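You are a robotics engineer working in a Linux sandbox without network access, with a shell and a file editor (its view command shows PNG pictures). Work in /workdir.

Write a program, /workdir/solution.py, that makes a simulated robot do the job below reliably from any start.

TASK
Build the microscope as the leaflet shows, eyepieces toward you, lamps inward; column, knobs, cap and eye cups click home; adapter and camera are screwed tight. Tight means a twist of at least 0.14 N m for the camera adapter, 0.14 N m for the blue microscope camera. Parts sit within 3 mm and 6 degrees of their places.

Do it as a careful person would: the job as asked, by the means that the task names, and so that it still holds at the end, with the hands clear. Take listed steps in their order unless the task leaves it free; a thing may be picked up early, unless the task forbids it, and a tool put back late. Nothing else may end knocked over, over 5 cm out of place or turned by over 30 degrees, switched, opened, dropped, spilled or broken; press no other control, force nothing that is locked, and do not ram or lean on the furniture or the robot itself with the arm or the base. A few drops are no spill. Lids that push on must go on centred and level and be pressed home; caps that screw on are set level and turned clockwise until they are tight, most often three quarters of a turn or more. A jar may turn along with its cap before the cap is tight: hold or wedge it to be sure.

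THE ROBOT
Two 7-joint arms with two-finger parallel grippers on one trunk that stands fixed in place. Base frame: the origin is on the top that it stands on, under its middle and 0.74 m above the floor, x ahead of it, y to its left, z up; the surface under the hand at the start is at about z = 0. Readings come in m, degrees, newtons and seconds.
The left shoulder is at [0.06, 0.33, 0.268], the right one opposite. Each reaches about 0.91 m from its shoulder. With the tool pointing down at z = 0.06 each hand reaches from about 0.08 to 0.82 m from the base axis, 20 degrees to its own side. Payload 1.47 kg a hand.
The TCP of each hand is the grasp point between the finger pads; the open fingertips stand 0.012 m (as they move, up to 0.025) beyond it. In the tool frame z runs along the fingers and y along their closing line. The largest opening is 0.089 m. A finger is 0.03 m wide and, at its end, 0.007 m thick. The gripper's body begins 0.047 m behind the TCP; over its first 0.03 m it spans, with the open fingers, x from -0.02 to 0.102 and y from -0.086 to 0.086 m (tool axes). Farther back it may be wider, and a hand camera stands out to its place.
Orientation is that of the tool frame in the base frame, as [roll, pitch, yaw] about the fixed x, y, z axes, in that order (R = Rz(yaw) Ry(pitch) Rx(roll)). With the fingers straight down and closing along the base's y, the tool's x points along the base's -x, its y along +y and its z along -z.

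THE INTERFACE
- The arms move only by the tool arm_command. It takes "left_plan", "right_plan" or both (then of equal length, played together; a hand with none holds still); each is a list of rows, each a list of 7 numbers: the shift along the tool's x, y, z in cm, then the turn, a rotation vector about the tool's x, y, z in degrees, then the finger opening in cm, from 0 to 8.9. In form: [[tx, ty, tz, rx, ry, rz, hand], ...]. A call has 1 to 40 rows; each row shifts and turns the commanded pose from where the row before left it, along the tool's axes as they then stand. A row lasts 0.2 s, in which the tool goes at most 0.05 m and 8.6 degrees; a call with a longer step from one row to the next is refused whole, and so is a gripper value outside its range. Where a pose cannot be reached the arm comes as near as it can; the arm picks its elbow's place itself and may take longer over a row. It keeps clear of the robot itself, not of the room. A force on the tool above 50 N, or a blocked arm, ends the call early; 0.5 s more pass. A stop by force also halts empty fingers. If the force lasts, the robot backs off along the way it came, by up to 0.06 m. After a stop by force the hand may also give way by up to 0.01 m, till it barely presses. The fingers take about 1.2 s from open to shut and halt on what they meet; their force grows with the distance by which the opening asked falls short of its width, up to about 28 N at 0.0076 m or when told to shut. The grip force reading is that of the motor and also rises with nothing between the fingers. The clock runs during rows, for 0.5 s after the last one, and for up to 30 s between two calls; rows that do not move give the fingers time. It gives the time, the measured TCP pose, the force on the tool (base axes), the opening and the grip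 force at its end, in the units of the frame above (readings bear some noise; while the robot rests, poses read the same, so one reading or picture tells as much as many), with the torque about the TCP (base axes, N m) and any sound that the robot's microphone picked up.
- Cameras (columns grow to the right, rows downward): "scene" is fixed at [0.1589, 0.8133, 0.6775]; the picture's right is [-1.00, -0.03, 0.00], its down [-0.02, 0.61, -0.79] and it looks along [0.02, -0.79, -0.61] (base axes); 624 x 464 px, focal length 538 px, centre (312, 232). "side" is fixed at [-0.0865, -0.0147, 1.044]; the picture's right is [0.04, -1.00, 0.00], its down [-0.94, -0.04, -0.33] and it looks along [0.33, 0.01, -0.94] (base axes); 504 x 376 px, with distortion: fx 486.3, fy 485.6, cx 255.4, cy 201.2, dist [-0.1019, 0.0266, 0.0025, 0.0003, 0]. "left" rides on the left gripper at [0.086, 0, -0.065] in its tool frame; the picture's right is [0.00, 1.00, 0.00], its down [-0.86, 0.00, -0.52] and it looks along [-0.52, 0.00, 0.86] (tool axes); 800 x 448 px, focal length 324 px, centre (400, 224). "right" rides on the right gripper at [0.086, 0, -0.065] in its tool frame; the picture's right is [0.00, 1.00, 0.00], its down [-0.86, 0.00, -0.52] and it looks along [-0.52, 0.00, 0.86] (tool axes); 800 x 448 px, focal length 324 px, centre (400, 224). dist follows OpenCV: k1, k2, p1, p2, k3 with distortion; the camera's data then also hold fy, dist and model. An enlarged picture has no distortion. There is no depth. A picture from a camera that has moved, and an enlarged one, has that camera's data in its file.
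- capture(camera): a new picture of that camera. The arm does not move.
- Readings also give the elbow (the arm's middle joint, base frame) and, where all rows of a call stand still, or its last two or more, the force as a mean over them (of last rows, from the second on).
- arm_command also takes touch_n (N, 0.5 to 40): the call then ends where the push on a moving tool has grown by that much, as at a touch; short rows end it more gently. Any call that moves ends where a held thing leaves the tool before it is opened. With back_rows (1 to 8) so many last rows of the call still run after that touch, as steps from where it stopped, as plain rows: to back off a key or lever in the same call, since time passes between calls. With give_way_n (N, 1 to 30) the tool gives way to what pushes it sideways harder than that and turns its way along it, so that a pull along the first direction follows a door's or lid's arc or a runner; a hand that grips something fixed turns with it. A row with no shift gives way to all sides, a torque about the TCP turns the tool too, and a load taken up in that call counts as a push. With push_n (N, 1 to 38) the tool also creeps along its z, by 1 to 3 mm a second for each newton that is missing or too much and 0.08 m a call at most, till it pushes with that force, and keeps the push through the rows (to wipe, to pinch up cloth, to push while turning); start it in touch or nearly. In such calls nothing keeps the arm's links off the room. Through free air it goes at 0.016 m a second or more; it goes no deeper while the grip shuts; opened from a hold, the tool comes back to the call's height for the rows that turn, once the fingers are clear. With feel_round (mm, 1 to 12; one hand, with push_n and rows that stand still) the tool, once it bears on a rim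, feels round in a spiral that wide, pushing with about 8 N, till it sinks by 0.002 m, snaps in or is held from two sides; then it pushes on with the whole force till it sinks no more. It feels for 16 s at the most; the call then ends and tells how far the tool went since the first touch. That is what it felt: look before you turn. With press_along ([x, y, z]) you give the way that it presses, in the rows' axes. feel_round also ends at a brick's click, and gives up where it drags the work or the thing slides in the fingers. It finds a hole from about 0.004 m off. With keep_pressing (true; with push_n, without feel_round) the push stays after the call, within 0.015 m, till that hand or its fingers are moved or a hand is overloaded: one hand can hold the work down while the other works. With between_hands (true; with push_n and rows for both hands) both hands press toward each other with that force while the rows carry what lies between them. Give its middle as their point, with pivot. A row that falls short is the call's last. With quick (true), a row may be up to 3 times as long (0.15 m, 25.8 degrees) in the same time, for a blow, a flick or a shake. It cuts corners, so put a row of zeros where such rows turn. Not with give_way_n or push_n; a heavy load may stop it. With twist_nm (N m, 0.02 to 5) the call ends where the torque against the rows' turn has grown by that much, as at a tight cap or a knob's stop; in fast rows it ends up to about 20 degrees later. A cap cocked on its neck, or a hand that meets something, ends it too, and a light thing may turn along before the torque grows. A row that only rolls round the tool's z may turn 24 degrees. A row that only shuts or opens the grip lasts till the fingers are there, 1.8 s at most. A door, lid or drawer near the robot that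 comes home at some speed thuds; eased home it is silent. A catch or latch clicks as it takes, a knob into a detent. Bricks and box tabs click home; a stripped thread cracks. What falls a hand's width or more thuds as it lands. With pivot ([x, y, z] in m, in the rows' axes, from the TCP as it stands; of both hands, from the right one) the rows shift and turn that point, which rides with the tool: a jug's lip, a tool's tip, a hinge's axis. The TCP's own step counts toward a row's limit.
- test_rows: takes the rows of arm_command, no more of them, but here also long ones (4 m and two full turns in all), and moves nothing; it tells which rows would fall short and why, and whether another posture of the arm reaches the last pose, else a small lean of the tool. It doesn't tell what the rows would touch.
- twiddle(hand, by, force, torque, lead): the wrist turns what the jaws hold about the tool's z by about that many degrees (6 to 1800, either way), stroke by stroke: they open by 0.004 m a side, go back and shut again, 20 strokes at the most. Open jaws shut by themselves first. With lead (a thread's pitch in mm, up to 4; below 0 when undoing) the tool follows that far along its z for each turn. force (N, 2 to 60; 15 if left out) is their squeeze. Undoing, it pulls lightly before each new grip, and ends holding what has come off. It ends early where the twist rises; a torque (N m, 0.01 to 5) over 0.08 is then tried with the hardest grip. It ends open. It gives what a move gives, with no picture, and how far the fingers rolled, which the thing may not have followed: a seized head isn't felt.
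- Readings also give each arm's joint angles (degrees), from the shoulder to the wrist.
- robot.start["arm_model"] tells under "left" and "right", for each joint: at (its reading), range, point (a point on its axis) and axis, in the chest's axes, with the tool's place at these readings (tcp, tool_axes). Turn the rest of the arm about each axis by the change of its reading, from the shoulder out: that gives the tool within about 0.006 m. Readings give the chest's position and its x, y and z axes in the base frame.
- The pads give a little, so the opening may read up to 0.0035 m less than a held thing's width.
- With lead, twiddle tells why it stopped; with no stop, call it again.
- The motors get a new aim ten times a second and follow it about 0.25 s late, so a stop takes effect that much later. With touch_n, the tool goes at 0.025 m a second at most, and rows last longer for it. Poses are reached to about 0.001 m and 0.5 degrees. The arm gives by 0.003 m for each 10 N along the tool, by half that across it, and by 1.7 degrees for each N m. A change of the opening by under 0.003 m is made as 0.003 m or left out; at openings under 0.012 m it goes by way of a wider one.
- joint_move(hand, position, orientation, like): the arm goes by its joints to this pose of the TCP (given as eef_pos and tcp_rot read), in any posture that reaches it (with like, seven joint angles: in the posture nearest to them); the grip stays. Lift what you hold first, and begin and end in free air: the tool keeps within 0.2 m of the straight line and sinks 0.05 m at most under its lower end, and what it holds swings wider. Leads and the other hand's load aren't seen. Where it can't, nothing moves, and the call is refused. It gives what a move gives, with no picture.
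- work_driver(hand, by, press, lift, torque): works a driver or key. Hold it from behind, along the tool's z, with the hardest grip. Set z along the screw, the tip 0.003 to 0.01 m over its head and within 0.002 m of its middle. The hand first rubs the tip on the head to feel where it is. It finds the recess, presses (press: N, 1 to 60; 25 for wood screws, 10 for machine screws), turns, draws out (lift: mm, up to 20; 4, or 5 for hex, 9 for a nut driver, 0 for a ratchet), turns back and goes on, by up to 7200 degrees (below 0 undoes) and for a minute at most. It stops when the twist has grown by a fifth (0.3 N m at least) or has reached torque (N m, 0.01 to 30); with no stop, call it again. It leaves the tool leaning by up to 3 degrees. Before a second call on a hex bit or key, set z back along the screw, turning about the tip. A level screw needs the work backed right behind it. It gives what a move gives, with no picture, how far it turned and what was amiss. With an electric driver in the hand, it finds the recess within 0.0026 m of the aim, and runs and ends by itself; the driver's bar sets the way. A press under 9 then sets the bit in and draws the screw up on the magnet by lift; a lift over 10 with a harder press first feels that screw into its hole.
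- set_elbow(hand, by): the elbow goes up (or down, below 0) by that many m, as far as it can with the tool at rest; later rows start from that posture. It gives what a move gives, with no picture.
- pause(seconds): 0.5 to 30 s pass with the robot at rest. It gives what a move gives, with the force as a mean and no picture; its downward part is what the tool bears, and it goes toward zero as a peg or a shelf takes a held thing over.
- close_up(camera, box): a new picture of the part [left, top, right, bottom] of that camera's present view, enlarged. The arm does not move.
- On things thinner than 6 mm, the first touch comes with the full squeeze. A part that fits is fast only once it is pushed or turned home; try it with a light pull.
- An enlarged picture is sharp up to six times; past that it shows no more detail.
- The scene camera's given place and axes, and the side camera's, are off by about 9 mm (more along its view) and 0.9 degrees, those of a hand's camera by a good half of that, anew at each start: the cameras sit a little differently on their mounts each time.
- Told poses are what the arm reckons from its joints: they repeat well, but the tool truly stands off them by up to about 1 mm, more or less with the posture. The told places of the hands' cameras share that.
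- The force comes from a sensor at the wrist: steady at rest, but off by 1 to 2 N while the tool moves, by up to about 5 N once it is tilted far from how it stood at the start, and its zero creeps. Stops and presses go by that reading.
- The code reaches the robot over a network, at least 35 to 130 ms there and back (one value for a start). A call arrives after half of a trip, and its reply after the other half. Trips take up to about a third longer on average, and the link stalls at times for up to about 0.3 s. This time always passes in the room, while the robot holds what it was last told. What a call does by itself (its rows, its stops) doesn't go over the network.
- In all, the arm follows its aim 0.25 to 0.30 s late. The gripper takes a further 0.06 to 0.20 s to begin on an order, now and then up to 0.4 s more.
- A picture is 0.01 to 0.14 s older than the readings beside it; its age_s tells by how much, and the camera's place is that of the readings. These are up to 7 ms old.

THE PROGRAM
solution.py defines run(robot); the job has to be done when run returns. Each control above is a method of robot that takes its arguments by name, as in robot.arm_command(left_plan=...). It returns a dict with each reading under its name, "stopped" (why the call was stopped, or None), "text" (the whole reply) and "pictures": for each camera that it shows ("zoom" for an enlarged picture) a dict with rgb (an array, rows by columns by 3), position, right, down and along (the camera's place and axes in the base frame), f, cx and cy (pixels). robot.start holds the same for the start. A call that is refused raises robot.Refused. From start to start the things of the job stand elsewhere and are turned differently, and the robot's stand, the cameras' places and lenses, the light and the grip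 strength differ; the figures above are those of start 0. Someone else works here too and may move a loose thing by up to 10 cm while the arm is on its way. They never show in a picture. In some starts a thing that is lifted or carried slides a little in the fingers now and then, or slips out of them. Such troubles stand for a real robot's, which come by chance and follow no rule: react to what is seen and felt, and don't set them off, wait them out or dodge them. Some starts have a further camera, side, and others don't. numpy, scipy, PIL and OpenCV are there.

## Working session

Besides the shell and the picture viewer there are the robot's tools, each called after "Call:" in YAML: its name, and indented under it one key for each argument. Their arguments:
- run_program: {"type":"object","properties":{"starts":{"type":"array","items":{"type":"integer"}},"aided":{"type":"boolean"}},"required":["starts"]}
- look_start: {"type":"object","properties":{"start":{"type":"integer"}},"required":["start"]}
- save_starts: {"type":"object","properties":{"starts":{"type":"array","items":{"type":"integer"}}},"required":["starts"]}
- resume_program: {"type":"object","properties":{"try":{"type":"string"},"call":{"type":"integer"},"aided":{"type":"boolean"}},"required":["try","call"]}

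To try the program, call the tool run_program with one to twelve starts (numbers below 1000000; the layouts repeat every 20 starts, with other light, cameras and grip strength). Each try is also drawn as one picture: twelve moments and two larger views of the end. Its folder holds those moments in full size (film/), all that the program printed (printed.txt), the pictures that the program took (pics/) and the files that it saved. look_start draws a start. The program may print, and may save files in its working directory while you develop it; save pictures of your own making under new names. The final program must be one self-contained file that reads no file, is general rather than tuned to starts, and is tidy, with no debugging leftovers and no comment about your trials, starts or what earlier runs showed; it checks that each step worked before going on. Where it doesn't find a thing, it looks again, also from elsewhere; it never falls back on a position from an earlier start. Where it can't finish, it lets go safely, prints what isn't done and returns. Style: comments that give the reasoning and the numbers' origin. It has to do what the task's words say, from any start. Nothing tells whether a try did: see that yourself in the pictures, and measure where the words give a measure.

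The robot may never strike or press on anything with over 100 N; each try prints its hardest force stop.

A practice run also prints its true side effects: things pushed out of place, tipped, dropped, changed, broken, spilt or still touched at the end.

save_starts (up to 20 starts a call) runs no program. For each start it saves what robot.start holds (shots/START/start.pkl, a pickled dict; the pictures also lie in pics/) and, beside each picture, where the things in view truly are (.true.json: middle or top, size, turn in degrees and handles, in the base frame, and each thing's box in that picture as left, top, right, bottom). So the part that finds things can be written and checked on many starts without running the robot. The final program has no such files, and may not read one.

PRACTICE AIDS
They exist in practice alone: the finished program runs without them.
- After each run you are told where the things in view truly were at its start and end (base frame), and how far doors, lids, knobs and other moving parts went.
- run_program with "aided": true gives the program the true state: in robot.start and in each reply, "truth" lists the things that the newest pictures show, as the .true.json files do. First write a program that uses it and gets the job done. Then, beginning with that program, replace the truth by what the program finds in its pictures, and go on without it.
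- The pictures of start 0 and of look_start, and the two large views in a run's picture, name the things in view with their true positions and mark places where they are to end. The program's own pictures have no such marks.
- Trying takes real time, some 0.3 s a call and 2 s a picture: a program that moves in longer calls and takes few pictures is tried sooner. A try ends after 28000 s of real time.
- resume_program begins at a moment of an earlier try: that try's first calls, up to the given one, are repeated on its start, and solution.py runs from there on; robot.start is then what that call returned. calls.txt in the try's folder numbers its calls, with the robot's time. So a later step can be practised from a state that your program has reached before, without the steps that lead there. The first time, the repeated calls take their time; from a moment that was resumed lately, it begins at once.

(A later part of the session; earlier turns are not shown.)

View /workdir/pics/a.png

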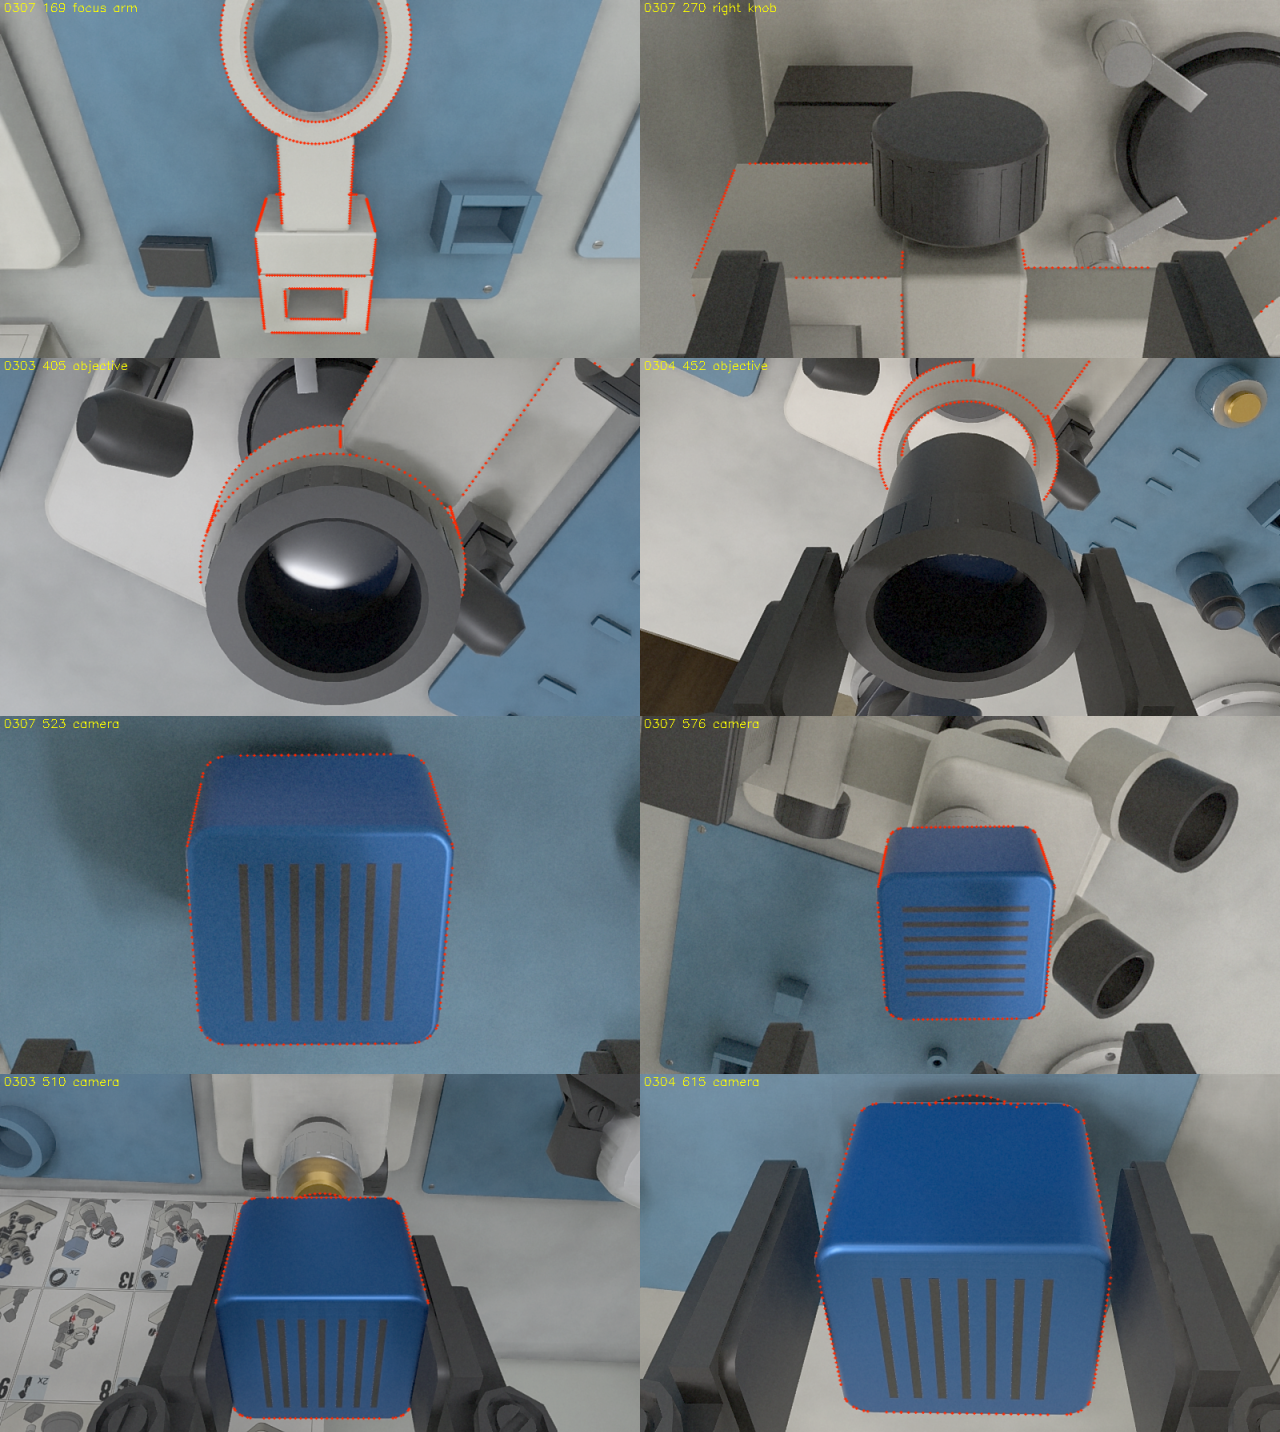

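```bash
cd /workdir; wc src/*; cat src/p1*.py src/p2*.py src/p3*.py
```

```text
   70   199  1691 src/p1_frames.py
  233  1458 11401 src/p2_shapes.py
  145  1252  9037 src/p3_kit.py
  248  1426 12205 src/p4_arm.py
  139   945  7556 src/p5_vision.py
  125  1056  7887 src/p6_search.py
  248  1602 13124 src/p7_bench.py
  570  3305 28053 src/p8_job.py
 1778 11243 90954 total
import functools
import itertools
import re

import cv2
import numpy as np
from scipy.spatial.transform import Rotation

# ----------------------------------------------------------------------------------------
# Frames. Lengths are in mm and angles in degrees throughout; a pose is a 4 x 4 matrix.
# ----------------------------------------------------------------------------------------


def shift(x=0.0, y=0.0, z=0.0):
    pose = np.eye(4)
    pose[:3, 3] = x, y, z
    return pose


def turn(x=0.0, y=0.0, z=0.0):
    """The turn by this rotation vector."""
    pose = np.eye(4)
    pose[:3, :3] = cv2.Rodrigues(np.radians([x, y, z]))[0]
    return pose


def twist(six):
    """A shift followed by a turn, from their six numbers."""
    pose = turn(*six[3:])
    pose[:3, 3] = six[:3]
    return pose


def untwist(pose):
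    return np.r_[pose[:3, 3], Rotation.from_matrix(pose[:3, :3]).as_rotvec(degrees=True)]


def inv(pose):
    return np.linalg.inv(pose)


def apply(pose, points):
    return np.asarray(points, float) @ pose[:3, :3].T + pose[:3, 3]


def norm(vectors):
    return np.linalg.norm(vectors, axis=-1)


def heading(pose):
    return np.degrees(np.arctan2(pose[1, 0], pose[0, 0]))


def lean(pose):
    """How far the pose's z stands from the vertical."""
    return np.degrees(np.arccos(np.clip(pose[2, 2], -1, 1)))


def wrap(angle, period=360.0):
    return (angle + period / 2) % period - period / 2


def facing_down(yaw=0.0):
    """The tool with its fingers straight down and its camera on the side that yaw points to."""
    return turn(z=yaw) @ turn(x=180)


class Failure(Exception):
    """A step didn't work. The message says what was seen or felt."""


# ----------------------------------------------------------------------------------------
# Shapes. One description of each thing serves to find it in pictures, to tell what it
# hides, and to keep the hand clear of it.
# ----------------------------------------------------------------------------------------

DARK, PALE, BLUE, GOLD, SHINY = range(5)   # a shiny thing has no colour of its own


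def line(start, end, spacing):
    """Points along a line, short of its corners, each with the line's direction."""
    start, way = np.array(start, float), np.subtract(end, start)
    count = int(norm(way) / spacing) + 2
    share = 0.06 + 0.88 * (np.arange(count) + 0.5) / count
    return np.hstack([start + share[:, None] * way, np.tile(way / norm(way), (count, 1))])


def circle(radius, z, spacing):
    angle = np.linspace(0, 2 * np.pi, int(2 * np.pi * radius / spacing) + 6, endpoint=False)
    cos, sin, zero = np.cos(angle), np.sin(angle), np.zeros(len(angle))
    return np.c_[radius * cos, radius * sin, zero + z, -sin, cos, zero]


class Shape:
    """A piece of a thing, placed at `at` in the thing's frame. Without a tone it's only an
    obstacle; with `edges` off it has edges too round or too buried to measure by."""
    solid, chamfer = True, 0.0

    def __init__(self, tone=None, at=np.eye(4), edges=True):
        self.tone, self.at, self.back = tone, at, inv(at)
        self.edges = edges and tone is not None


class Box(Shape):
    def __init__(self, x, y, z, *tone, corner=0.0, soft=0.0, **options):
        """Each size is (from, to), or one number for a width about zero. Its upright edges may be
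        rounded by `corner`, and those round its top and bottom by `soft`."""
        super().__init__(*tone, **options)
        self.low, self.high = np.array([(-s / 2, s / 2) if np.isscalar(s) else s for s in (x, y, z)], float).T
        self.middle, self.soft = (self.low + self.high) / 2, soft
        # Its core is a prism with some facets to a corner. The box lies `soft` outside of that.
        facets = 3 if corner > soft else 0
        half = (self.high - self.low) / 2 - (corner, corner, soft)
        plan = np.array([half[:2] * signs + (corner - soft) * np.array([np.cos(angle), np.sin(angle)])
                         for quarter, signs in enumerate(((1, 1), (-1, 1), (-1, -1), (1, -1)))
                         for angle in np.pi / 2 * (quarter + np.linspace(0, 1, facets + 1))])
        bottom, top = (self.middle + np.c_[plan, np.full(len(plan), z)] for z in (-half[2], half[2]))
        walls = np.cross(top - np.roll(top, 1, axis=0), (0, 0, 1))
        self.normals = np.vstack([walls / norm(walls)[:, None], (0, 0, -1), (0, 0, 1)])
        self.offsets = (self.normals * np.vstack([top, bottom[0], top[0]])).sum(1)
        self.lines = [edge for i in range(len(plan)) for edge in (   # ends, the two faces, and whether it's sharp
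            (bottom[i - 1], bottom[i], i, -2, not soft), (top[i - 1], top[i], i, -1, not soft),
            (bottom[i], top[i], i, (i + 1) % len(plan), not corner))]

    def outline(self, eye, spacing):
        """Its sharp edges, and of the rounded ones those along which the view grazes it."""
        facing = self.normals @ eye > self.offsets
        lines = []
        for start, end, one, other, sharp in self.lines:
            if sharp or facing[one] != facing[other]:
                across = np.cross(end - start, eye - start)
                outward = self.soft * np.sign(across @ (start - self.middle)) * across / (norm(across) + 1e-9)
                lines.append(line(start + outward, end + outward, spacing))
        return np.vstack(lines or [np.zeros((0, 6))])

    def skin(self, spacing):
        ticks = [np.linspace(a, b, int((b - a) / spacing) + 2) for a, b in zip(self.low, self.high)]
        grid = np.stack(np.meshgrid(*ticks), -1).reshape(-1, 3)
        return grid[((grid == self.low) | (grid == self.high)).any(1)]

    def crosses(self, eye, rays, inset):
        rates = rays @ self.normals.T
        shares = (self.offsets + 0.6 * self.soft - inset - self.normals @ eye) / np.where(rates == 0, 1e-9, rates)
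        return np.where(rates < 0, shares, 0).max(1) < np.where(rates < 0, 1, shares).min(1)

    def distance(self, points):
        beyond = np.maximum(self.low - points, points - self.high)
        return norm(np.maximum(beyond, 0)) + np.minimum(beyond.max(1), 0)


class Round(Shape):
    def __init__(self, radius, z, *tone, bore=0.0, **options):
        """A cylinder about z, or a cone where radius is a pair. A bore is a hole in its top."""
        super().__init__(*tone, **options)
        self.radii, self.z = np.broadcast_to(np.array(radius, float), 2), np.array(z, float)
        self.bore, self.middle = bore, np.array([0, 0, np.mean(z)])

    def radius(self, z):
        return self.radii[0] + (self.radii[1] - self.radii[0]) * (z - self.z[0]) / (self.z[1] - self.z[0])

    def outline(self, eye, spacing):
        lines = [circle(r, z, spacing) for r, z in zip(self.radii, self.z)]
        graze = self.radius(eye[2]) / max(norm(eye[:2]), 1e-9)
        if abs(graze) < 1:   # the two lines along which the view grazes the wall
            for angle in np.arctan2(eye[1], eye[0]) + np.array([1, -1]) * np.arccos(graze):
                ends = np.c_[self.radii * np.cos(angle), self.radii * np.sin(angle), self.z]
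                lines.append(line(*ends, spacing))
        return np.vstack(lines)

    def skin(self, spacing):
        rings = [(self.radius(z), z) for z in np.linspace(*self.z, int(np.ptp(self.z) / spacing) + 2)]
        rings += [(r, z) for edge, z in zip(self.radii, self.z)
                  for r in np.arange(self.bore + spacing / 2, edge, spacing)]
        return np.vstack([circle(r, z, spacing)[:, :3] for r, z in rings])

    def crosses(self, eye, rays, inset):
        rays = np.where(np.abs(rays) < 1e-9, 1e-9, rays)
        a, b = (self.z[0] + inset - eye[2]) / rays[:, 2], (self.z[1] - inset - eye[2]) / rays[:, 2]
        enter, leave = np.clip(np.minimum(a, b), 0, 1), np.clip(np.maximum(a, b), 0, 1)
        nearest = np.clip(-(rays[:, :2] @ eye[:2]) / (rays[:, :2] ** 2).sum(1), enter, leave)
        points = eye + np.stack([enter, nearest, leave])[..., None] * rays
        return (enter < leave) & (norm(points[..., :2]) < self.radius(points[..., 2]) - inset).any(0)

    def distance(self, points):
        z = points[:, 2]
        beyond = np.c_[norm(points[:, :2]) - self.radius(np.clip(z, *self.z)),
                       np.maximum(self.z[0] - z, z - self.z[1])]
        return norm(np.maximum(beyond, 0)) + np.minimum(beyond.max(1), 0)


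class Rim(Shape):
    """An edge on a face, such as a hole's mouth: round (a radius) or square (two widths).
    Of a chamfered mouth it's the lower edge that stands out."""
    solid = False

    def __init__(self, size, z, chamfer=0.0, at=np.eye(4)):
        super().__init__(SHINY, at)
        self.size, self.z, self.chamfer = size, z, chamfer

    def outline(self, eye, spacing):
        if np.isscalar(self.size):
            return circle(self.size, self.z, spacing)
        corners = np.c_[np.array([(1, 1), (-1, 1), (-1, -1), (1, -1)]) * self.size / 2, np.full(4, self.z)]
        return np.vstack([line(corners[i - 1], corners[i], spacing) for i in range(4)])


class Stroke(Shape):
    """A single straight edge."""
    solid = False

    def __init__(self, start, end):
        super().__init__(SHINY)
        self.ends = start, end

    def outline(self, eye, spacing):
        return line(*self.ends, spacing)


class Model:
    """Shapes that belong together. All points are given in the model's own frame."""

    def __init__(self, *shapes):
        self.shapes = shapes
        self.solids = [shape for shape in shapes if shape.solid]
        if self.solids:
            skin = self.skin(8)
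            self.middle = (skin.min(0) + skin.max(0)) / 2
            self.radius = norm(skin - self.middle).max()

    def skin(self, spacing):
        """Points all over it, and one inside each of its shapes."""
        return np.vstack([apply(shape.at, [*shape.skin(spacing), shape.middle]) for shape in self.solids])

    def hides(self, eye, points, inset=0.25):
        """Which points it hides. The inset keeps its own edges in view; below zero it widens."""
        hidden = np.zeros(len(points), bool)
        for shape in self.solids:
            hidden |= shape.crosses(apply(shape.back, eye), (points - eye) @ shape.at[:3, :3], inset)
        return hidden

    def outline(self, eye, spacing):
        """The edges seen from eye: points, and their directions."""
        edges = []
        for shape in self.shapes:
            if shape.edges:
                points, ways = np.hsplit(shape.outline(apply(shape.back, eye), spacing), 2)
                edges.append([apply(shape.at, points), apply(shape.at, points - (0, 0, shape.chamfer)),
                              ways @ shape.at[:3, :3].T])
        on_face, points, ways = map(np.vstack, zip(*edges))
        seen = ~self.hides(eye, on_face)
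        return points[seen], ways[seen]

    def distance(self, points):
        return np.min([shape.distance(apply(shape.back, points)) for shape in self.solids], axis=0)


def clearance(points, bodies, least=20.0):
    """The least distance from these points to any of these (model, pose) pairs, up to `least`."""
    for model, pose in bodies:
        local = apply(inv(pose), points)
        near = local[norm(local - model.middle) < model.radius + least]
        if len(near):
            least = min(least, model.distance(near).min())
    return least


# ----------------------------------------------------------------------------------------
# The gripper, in the tool frame. Sizes are from the robot's data and from close-ups.
# ----------------------------------------------------------------------------------------

WIDE_OPEN = 88.9
PAD = 15.5   # half a finger's width
# The hand's camera as it is told: right along the tool's y, looking 31 degrees off its z.
MOUNT = shift(86.2, 0, -65) @ turn(y=-31.16) @ turn(z=90)


def tool_behind(picture):
    """The tool's pose, from where a hand camera's picture is told to have been taken."""
    camera = shift(*(1000 * np.array(picture["position"])))
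    camera[:3, :3] = Rotation.from_matrix(np.c_[picture["right"], picture["down"], picture["along"]]).as_matrix()
    return camera @ inv(MOUNT)


def fingertip(opening):
    """How far the tips stand beyond the TCP. Each finger swings on a link 55 mm long, which
    stands 35.5 mm outward and 42 mm forward when the hand is wide open."""
    return 10.4 + np.sqrt(55 ** 2 - (35.465 - (WIDE_OPEN - opening) / 2) ** 2) - 42.04


def fingers(opening):
    tip, pad = fingertip(opening), opening / 2
    return Model(*[Box(2 * PAD, (pad, pad + thick), (tip - back, tip - front), at=turn(z=side))
                   for side in (0, 180) for thick, front, back in ((7, 0, 17), (14, 17, 50))])


def palm(opening):
    """All of the hand that lies behind its fingers."""
    links = [Box(36, (max(opening / 2 - 5, 0), opening / 2 + 41), (-95, fingertip(opening) - 50), at=turn(z=side))
             for side in (0, 180)]
    return Model(*links,
                 Box(40, 110, (-77, -47)), Box(76, 110, (-200, -77)), Box((-56, -20), 44, (-125, -79)),
                 Box((66, 104), 44, (-95, -54)), Box((38, 80), 16, (-130, -80)))   # camera and its rod


# ----------------------------------------------------------------------------------------
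# The kit. Sizes were measured from close-ups; how the parts go together is the leaflet's.
# A part's frame has its origin under its axis, z up and x as the built microscope's,
# whose x runs from the stage to the column.
# ----------------------------------------------------------------------------------------

TRAY = 4.0   # the trays' thickness


class Grasp:
    """A way to take a part: the tool's pose in the part's frame, the width between the pads,
    and how much it is to be avoided."""

    def __init__(self, tool, width, cost):
        self.tool, self.width, self.cost = tool @ shift(z=-fingertip(width)), width, cost


def grasps(yaws, width, tips, pad_x=0, leans=(0,)):
    """The fingertips go down to the height `tips`, and stand pad_x toward the camera's side.
    A leaning finger is raised till its lower corner is where its tip would be."""
    return [Grasp(shift(z=tips + PAD * abs(np.sin(np.radians(tilt)))) @ facing_down(yaw) @ shift(pad_x) @ turn(y=tilt),
                  width, (tilt / 15) ** 2) for yaw in yaws for tilt in leans]


class Kind:
    def __init__(self, name, shapes, grasps=(), waists=(), repeat=360, spins=None, stand=0.0, holder=(), sunk=0,
                 way=(0, 0, 1), sags=0.0, squeezed=0, gentle=8, slack=1.8, clicks_at=(), presses=()):
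        self.name, self.model, self.grasps = name, Model(*shapes), grasps
        self.waists = waists                    # where it can be pinched from any slant: (yaw, width, middle)
        self.repeat = repeat                    # it is the same again after this turn; 0 if round
        self.turns = [turn(z=angle) for angle in range(0, 360, repeat or 30)]
        self.spins = spins or self.turns        # the turns that make no odds to its waists and its holder
        self.stand = TRAY + stand               # its origin's height as it's laid out
        self.holder = Model(*holder) if holder else None
        self.sunk = sunk                        # how deep it stands in its holder
        self.way = np.array(way, float)         # the way out of its seat
        self.sags = sags                        # by how many degrees it hangs forward there
        self.squeezed = squeezed                # what the fingers are told to shut to
        self.gentle = gentle                    # the push, in N, with which it's slid into its seat
        self.slack = slack                      # it may be let go, or clicked, so far short of home
        self.clicks_at = clicks_at              # the pushes that are tried to click it
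        self.presses = presses                  # how the fingertips can stand on it for that

    def rests(self, level, tilts=(0, 30, 55, 85, 120, 180)):
        """The ways in which it may lie on a level after a fall, or lean on something there."""
        poses = [turn(y=tilt) @ turn(z=spin) @ shift(*-self.model.middle)
                 for tilt in tilts for spin in range(0, self.repeat if self.repeat and tilt % 180 else 1, 45)]
        return [shift(z=level - apply(pose, self.model.skin(5))[:, 2].min()) @ pose for pose in poses]

    def pinches(self, pose):
        """The ways to take it from above as it lies in this pose, with the pads' middle or a corner."""
        found = []
        for (yaw, width, middle), spin, side, tilt in itertools.product(self.waists, self.spins, (0, 180), range(0, 360, 15)):
            tool = spin @ shift(*middle) @ facing_down(yaw + side) @ turn(y=tilt)
            if lean(pose @ tool) > 115 and abs((pose @ tool)[2, 1]) < 0.2:
                pads = fingers(width).skin(4)
                for aside, deep, cost in ((0, 12, 0), (0, 5, 1), (10, 6, 2), (-10, 6, 2), (12, 3, 5), (-12, 3, 5)):
                    grasp = Grasp(tool @ shift(aside, 0, deep), width, cost)
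                    if self.model.distance(apply(grasp.tool, pads)).min() > -0.5:   # they meet nothing wider
                        found.append(grasp)
        return found


ANY_WAY = range(0, 360, 30)
LEANS = (0, 16, -16, 24, -24)

BASE = Kind("base", [
    Box((-90, 140), 170, (-24, 0), PALE, edges=False),
    Round(34, (0, 4), edges=False), Rim(34, 4), Rim(34, 0), Rim(29.3, 0), Rim(29.3, 2.8),
    Box(36.6, 46.6, (0, 26), DARK, at=shift(113)),
    *[Box(24.5, 18.5, (0, 18), DARK, at=shift(-6, y)) for y in (68, -68)],
    *[Round(7, (0, 10), SHINY, at=shift(38, y)) for y in (34, -34)]], stand=20)

PLATE = Kind("stage plate", [Round(29, (0, 9.3), DARK)],
             grasps(ANY_WAY, 58, 5) + grasps(ANY_WAY, 58, 4.5, 11, (12, 22)) + grasps(ANY_WAY, 58, 4.5, -11, (-12, -22)),
             [(0, 58, (0, 0, 5))], repeat=0, slack=2.8)

CLIP = Kind("stage clip", [
    Round(3, (0, 9), SHINY), Round(6.5, (9, 24.8), SHINY), Box((-30, -5), 7, (9.6, 10.6), SHINY)],
    grasps(ANY_WAY, 13, 12.5, leans=LEANS), [(0, 13, (0, 0, 20))], spins=[turn(z=angle) for angle in range(0, 360, 15)],
    stand=2, holder=[Round(8, (-2, 9))], sunk=9)

COLUMN = Kind("column", [Box(20, 30, (0, 176.4), SHINY), Rim((17.3, 27), 178)], grasps((0, 180), 30, 138),
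              [(0, 30, (0, 0, 140)), (90, 20, (0, 0, 140))], repeat=180, holder=[Box(34, 44, (0, 26))], sunk=26,
              slack=3.5, clicks_at=(20, 27), presses=grasps(ANY_WAY, 0, 178))

SPACER = Kind("height spacer", [Box(34, 44, (0, 42), DARK), Rim((20.3, 30.3), 42, 1.2)],
              grasps((0, 180), 44, 20, 19, (-26, -30)) + grasps((90, 270), 34, 18, 23, (-26.5, -29, -32)),
              [(0, 44, (0, 0, 24)), (90, 34, (0, 0, 24))], repeat=180)

ARM = Kind("focus arm", [
    Box(38, 54, (0, 44), PALE), Rim((20.3, 30.3), 44, 1.2), Box((-41, -19), 54, (0, 44), PALE, edges=False),
    Box((-83, -41), 30, (22, 42), PALE, edges=False),
    Round(32, (22, 42), PALE, bore=24, at=shift(-113)), Rim(24.1, 42, 1.5, shift(-113)),
    *[Rim(3.4, 0, at=shift(-30, y, 22) @ turn(x=90)) for y in (27, -27)]],
    grasps([180], 54, 22, 35), [(0, 54, (-28, 0, 30))], sags=0.8)

CAP = Kind("column cap", [Box(27.7, 37.6, (0, 13.7), DARK, corner=1.5)],
           grasps((0, 180), 38, 2.5) + grasps((90, 270), 28, 2.5), [(0, 38, (0, 0, 8)), (90, 28, (0, 0, 8))],
           repeat=180, slack=4.5, clicks_at=(18, 25, 32), presses=grasps(ANY_WAY, 0, 13.7))

# A knob's origin is the middle of its inner face, and its pin points along -x.
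KNOB = Kind("focus knob", [Round(16.7, (0, 17.8), DARK, at=turn(y=90)), Round(2.9, (-10, 0), SHINY, at=turn(y=90))],
            grasps([0], 34, -6, PAD + 1.5), [(0, 34, (9, 0, 0))], spins=[turn(x=angle) for angle in ANY_WAY],
            stand=17, holder=[Box((-3, 21), 34, (-17, -11))], sunk=10, way=(1, 0, 0), gentle=5, slack=3)

# A lamp shines along -x.
LAMP_HEAD = shift(1.8, 0, 77.2) @ turn(y=55)
LAMP = Kind("spot lamp", [
    Box(12, 18, (0, 35.2), DARK), Round(3.8, (35.2, 68), DARK),
    Round(10, (-26, -6), DARK, at=LAMP_HEAD), Round((10, 6), (-6, 0), DARK, at=LAMP_HEAD)],
    grasps([0], 20, 52, -6), [(0, 20, (-11, 0, 68)), (90, 12, (0, 0, 31))], holder=[Box(20.5, 26.6, (0, 20))], sunk=20)

OBJECTIVE = Kind("objective lens", [Round(23.6, (0, 40), DARK), Round(29, (40, 52), DARK), Rim(20.2, 52, 1.5)],
                 grasps(ANY_WAY, 58, 42.5), [(0, 58, (0, 0, 46))], repeat=0)

TUBES = {side: shift(-50, y, 91.7) @ turn(y=-35) for side, y in (("left", 31), ("right", -31))}   # their mouths
PORT = shift(22, 0, 84)
HEAD = Kind("microscope head", [
    Round(20, (0, 22), DARK), Box((-26.2, 40), 56, (22, 74.2), PALE, corner=11.7, soft=3.2),
    Round(12.8, (-10, 0), DARK, at=PORT), Round(9, (0, 5), SHINY, at=PORT),
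    *[shape for at in TUBES.values() for shape in (
        Round(15.4, (-22, 0), DARK, at=at), Rim(11.8, 0, 1.5, at), Round(17, (-47.5, -22), PALE, at=at))]],
    grasps([0], 56, 40, 17), [(0, 56, (18, 0, 48)), (90, 66, (7, 0, 34))], stand=2, holder=[Round(30, (-2, 22))], sunk=22)

ADAPTER = Kind("camera adapter", [Round(15, (0, 25.8), SHINY), Round(9, (25.8, 31.1), GOLD)],
               grasps(ANY_WAY, 30, 6), [(0, 30, (0, 0, 15))], repeat=0)

CAMERA = Kind("microscope camera", [Round(15.7, (0, 8.5), SHINY), Box(41.6, 41.6, (8.5, 41.7), BLUE, corner=6)],
              grasps((0, 90, 180, 270), 42, 16), [(0, 42, (0, 0, 25))], repeat=90)

EYEPIECE = Kind("eyepiece", [
    Round(11.6, (0, 21), SHINY), Round(15, (21, 41.8), DARK), Round(12, (41.8, 48), DARK, bore=9),
    Rim(11, 49), Rim(9, 49)],
    grasps(ANY_WAY, 30, 24), [(0, 30, (0, 0, 35))], repeat=0, stand=1, holder=[Round(17, (-1, 21))], sunk=22, gentle=5)

CUP = Kind("eye cup", [
    Round(16, (0, 9), DARK, bore=12.5), Round(18, (9, 18), DARK, bore=16), Rim(16.4, 18), Rim(12.6, 14.5)],
    grasps(ANY_WAY, 36, 3, leans=LEANS), [(0, 36, (0, 0, 12))], repeat=0,
    squeezed=33, gentle=3, slack=3, clicks_at=(13, 19), presses=grasps(ANY_WAY, 27, 18))

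# In the order of the search: what is large or plain to tell comes first, and masks its place.
KIT = [BASE, ARM, HEAD, OBJECTIVE, PLATE, COLUMN, CAMERA, SPACER, CAP, ADAPTER,
       LAMP, LAMP, EYEPIECE, EYEPIECE, CUP, CUP, KNOB, KNOB, CLIP, CLIP]
```

```bash
cd /workdir; cat src/p4*.py
```

```text
# ----------------------------------------------------------------------------------------
# The arms.
# ----------------------------------------------------------------------------------------

MAST = shift(-10, 0, 100) @ turn(y=-12)   # it rises from a post between the arms


class Kinematics:
    """One arm's chain, from the robot's own arm model. It serves to choose postures: left to
    itself the arm lets its elbow drift outward, and nothing keeps that off the walls."""

    def __init__(self, model, chest):
        self.zero = np.array(model["at"], float)
        self.range = np.array(model["range"], float)
        self.points = apply(chest, 1000 * np.array(model["point"]))
        axes = np.array(model["axis"], float) @ chest[:3, :3].T
        self.axes = axes / norm(axes)[:, None]
        tool = shift(*(1000 * np.array(model["tcp"])))
        tool[:3, :3] = Rotation.from_matrix(np.array(model["tool_axes"]).T).as_matrix()
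        self.tool = chest @ tool
        self.shoulder = self.points[0]
        self.side = np.sign(self.shoulder[1])
        self.neighbour = np.full((1, 3), np.inf)   # the other arm's bones, as it is parked

    def forward(self, joints):
        """The tool's pose, and a point and the direction of each joint's axis."""
        pose, points, axes = np.eye(4), [], []
        for point, axis, angle in zip(self.points, self.axes, joints - self.zero):
            points.append(apply(pose, point))
            axes.append(pose[:3, :3] @ axis)
            step = turn(*(axis * angle))
            step[:3, 3] = point - step[:3, :3] @ point
            pose = pose @ step
        return pose @ self.tool, np.array(points), np.array(axes)

    def solve(self, goal, seed):
        """Joint angles for this pose, with the upper arm's roll kept as in seed; or None."""
        joints, free = np.array(seed, float), [0, 1, 3, 4, 5, 6]
        for _ in range(40):
            pose, points, axes = self.forward(joints)
            # A radian counts like 200 mm, about the hand's length.
            error = np.r_[goal[:3, 3] - pose[:3, 3], 200 * np.radians(untwist(goal @ inv(pose))[3:])]
            if norm(error) < 0.2:
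                joints = np.where(self.range[:, 0] < -170, wrap(joints), joints)
                inside = (joints > self.range[:, 0] + 1) & (joints < self.range[:, 1] - 1)
                return joints if inside.all() else None
            rates = np.vstack([np.cross(axes, pose[:3, 3] - points).T, 200 * axes.T])[:, free]
            step = np.degrees(np.linalg.solve(rates.T @ rates + 25 * np.eye(6), rates.T @ error))
            joints[free] += step * min(1, 25 / np.abs(step).max())
        return None

    def bones(self, joints):
        """Points along the middle of the arm, from its foot to the hand's palm."""
        pose, points, _ = self.forward(joints)
        corners = [self.shoulder * (1, 1, 0), *points[[1, 3, 5, 6]], apply(pose, (0, 0, -60))]
        return np.vstack([np.linspace(a, b, 8) for a, b in zip(corners, corners[1:])])

    def stroke(self, joints):
        """How far the last joint can still turn the tool clockwise."""
        return self.range[6, 1] - joints[6] * np.sign(self.axes[6] @ self.tool[:3, 2])

    def overreach(self, joints):
        """How far the arm goes beyond the room that it has: toward the mast between the arms, or
        toward the wall close by on the right. The forearm sticks out 100 mm along the elbow's axis."""
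        _, points, axes = self.forward(joints)
        to_mast = 125 - norm(apply(inv(MAST), self.bones(joints))[:, :2]).min()
        to_wall = self.shoulder[1] - points[3, 1] + 100 * (abs(axes[3, 1]) - 1)
        return max(to_mast, to_wall if self.side < 0 else to_mast)

    def strain(self, joints):
        """How ill a posture suits: joints near their ends, or links (some 130 mm thick) near
        the other arm or the room."""
        room = np.minimum(joints - self.range[:, 0], self.range[:, 1] - joints)
        too_near = [220 - norm(self.bones(joints)[:, None] - self.neighbour).min(),
                    200 - norm(self.forward(joints)[1][3, :2]), 3 * (self.overreach(joints) + 5)]
        return (4 * np.sum(np.clip(1 - room / 25, 0, None) ** 2) + np.sum((np.clip(too_near, 0, None) / 15) ** 2)
                + (joints[2] / 60) ** 2)

    def posture(self, goals):
        """The best posture that reaches all of these poses one after the other:
        (its strain, the joint angles at each), or None."""
        reach = goals[0][:2, 3] - self.shoulder[:2]
        bearing = np.degrees(np.arctan2(reach[1], reach[0])) * self.axes[0, 2]
        best = None
        for roll in (0, -20, 20, -40, 40):
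            joints = np.array([bearing - roll, -10, roll, 130, 0, 55, 0.0])
            pose, _, axes = self.forward(joints)
            joints[6] = wrap(heading(goals[0]) - heading(pose)) * np.sign(axes[6, 2])
            found = []
            for goal in goals:
                joints = self.solve(goal, joints)
                if joints is None or joints[5] < 5:   # the wrist stays bent the usual way
                    break
                found.append(joints)
            else:
                if np.abs(np.diff(found + found[-1:], axis=0)).max() < 90:
                    strain = max(self.strain(joints) for joints in found)
                    if best is None or strain < best[0]:
                        best = strain, found
        return best


class Link:
    """The robot, its latest readings, and all that it has heard."""

    def __init__(self, robot):
        self.robot, self.readings, self.sounds = robot, dict(robot.start), []

    def call(self, control, **arguments):
        try:
            reply = getattr(self.robot, control)(**arguments)
        except self.robot.Refused as refusal:
            raise Failure(f"{control} was refused: {refusal}") from None
        self.readings.update(reply)
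        self.sounds += re.findall("snap|pop|thud", str(reply.get("heard")))
        return reply


class Hand:
    def __init__(self, link, name):
        self.link, self.name = link, name
        chest = shift(*(1000 * np.array(link.readings["chest position"])))
        chest[:3, :3] = np.array(link.readings["chest axes"]).T
        self.chain = Kinematics(link.readings["arm_model"][name], chest)
        picture = link.readings["pictures"][name]
        self.focal, self.half = picture["f"], np.array([picture["cx"], picture["cy"]])
        self.opening = WIDE_OPEN     # what the fingers were last told
        self.mount = MOUNT           # its camera in the tool frame, till that is measured
        self.offsets = [np.zeros(3)]   # by how much its readings stood off its camera's
        self.part, self.hold = None, None   # what it holds, and that part's pose in the tool frame
        self.slipped = False
        self.way_out = []            # the poses that lead back out of a narrow place

    def reading(self, key):
        return np.array(self.link.readings[f"{self.name}_{key}"], float)

    @property
    def pose(self):
        pose = shift(*(1000 * self.reading("eef_pos") - np.median(self.offsets[-9:], axis=0)))
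        pose[:3, :3] = Rotation.from_euler("xyz", self.reading("tcp_rot"), degrees=True).as_matrix()
        return pose

    @property
    def width(self):
        return 1000 * float(self.reading("gripper_width"))

    @property
    def joints(self):
        return self.reading("joint angles")

    @property
    def force(self):
        return self.reading("contact_force")

    def rows(self, steps):
        return [[*map(float, np.r_[step[:3] / 10, step[3:]]), self.opening / 10] for step in np.array(steps, float)]

    def outcome(self, reply):
        """Why a move was stopped, if it was."""
        stopped = reply["stopped"]
        if self.part and stopped and "left the tool" in stopped:
            self.slipped = True
            raise Failure("it slipped out of the fingers")
        return stopped

    def send(self, steps, **options):
        """Plays steps (six numbers each, in the tool's axes). Gives why they were stopped, if they were."""
        rows = self.rows(steps)
        for first in range(0, len(rows), 40):
            stopped = self.outcome(self.link.call("arm_command", **{f"{self.name}_plan": rows[first:first + 40]}, **options))
            if stopped:
                return stopped
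        return None

    def nudge(self, way, lengths, **options):
        """Goes along a way given in the base frame, by rows of these lengths."""
        along = self.pose[:3, :3].T @ way
        return self.send([np.r_[along * length, 0, 0, 0] for length in [*lengths, 0, 0]], **options)

    def rest(self, rows=3, **options):
        return self.send(np.zeros((rows, 6)), **options)

    def move(self, *goals, stride=30.0, **options):
        """Goes along straight lines through these poses. The steps count from the measured
        pose, so the arm's steady lag behind its aim drops out."""
        steps, pose = [], self.pose
        for goal in goals:
            way = untwist(inv(pose) @ goal)
            count = int(max(norm(way[:3]) / stride, norm(way[3:5]) / 6, norm(way[3:]) / 8)) + 1
            along = [pose @ twist(way * i / count) for i in range(count + 1)]
            steps += [untwist(inv(a) @ b) for a, b in zip(along, along[1:])]
            pose = goal
        return self.send(steps + [np.zeros(6)] * 2, **options)

    def reach(self, *goals, **options):
        """A move through free air that has to arrive."""
        stopped = self.move(*goals, **options)
        miss = untwist(inv(goals[-1]) @ self.pose)
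        if stopped or norm(miss[:3]) > 8 or norm(miss[3:]) > 4:
            raise Failure(f"the {self.name} hand fell {norm(miss[:3]):.0f} mm short")

    def creep(self, goal, way, calls=5):
        """Comes along a way to a pose close by. The joints stick a little, so a move ends up to
        1 mm off; each of these calls takes up most of what the last one has missed."""
        for left in range(calls, 0, -1):
            miss = goal[:3, 3] - self.pose[:3, 3]
            ahead = miss @ way * way
            if self.nudge(ahead / left + 0.7 * (miss - ahead), [0.5, 0.5], touch_n=4):
                return

    def withdraw(self):
        """Goes back out into free air; warily while it holds something, which may have stuck."""
        while self.way_out:
            self.reach(self.way_out[0], **({"stride": 4, "touch_n": 15} if self.part else {}))
            del self.way_out[0]

    def swing(self, goal, joints):
        """Goes to a pose by the joints. Gives False if the robot refuses that."""
        angles = Rotation.from_matrix(goal[:3, :3]).as_euler("xyz", degrees=True)
        try:
            reply = self.link.call("joint_move", hand=self.name, position=(goal[:3, 3] / 1000).tolist(),
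                                   orientation=angles.tolist(), like=joints.tolist())
        except Failure:
            return False
        if self.outcome(reply):
            raise Failure(f"the {self.name} arm was stopped on its way ({reply['stopped']})")
        return True

    def grip(self, opening):
        self.opening = float(np.clip(opening, 0, WIDE_OPEN))
        return self.rest(1)

    def look(self, points=None):
        """A picture; where points are given, one enlarged to the part that holds them."""
        if points is None:
            picture = self.link.call("capture", camera=self.name)["pictures"][self.name]
        else:
            seen = apply(inv(self.pose @ self.mount), points)
            pixels = np.clip(seen[:, :2] / np.maximum(seen[:, 2:], 1) * self.focal, -self.half, self.half)
            low, high = pixels.min(0), pixels.max(0)
            half = self.half * np.clip(((high - low) / self.half).max() / 2 + 0.05, 1 / 6, 1)   # sharp up to 6 times
            middle = self.half + np.clip((low + high) / 2, half - self.half, self.half - half)
            box = [int(round(side)) for side in (*(middle - half), *(middle + half))]
            picture = self.link.call("close_up", camera=self.name, box=box)["pictures"]["zoom"]
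        shot = Shot(picture, self)
        self.offsets.append(1000 * self.reading("eef_pos") - shot.tool[:3, 3])
        return shot
```

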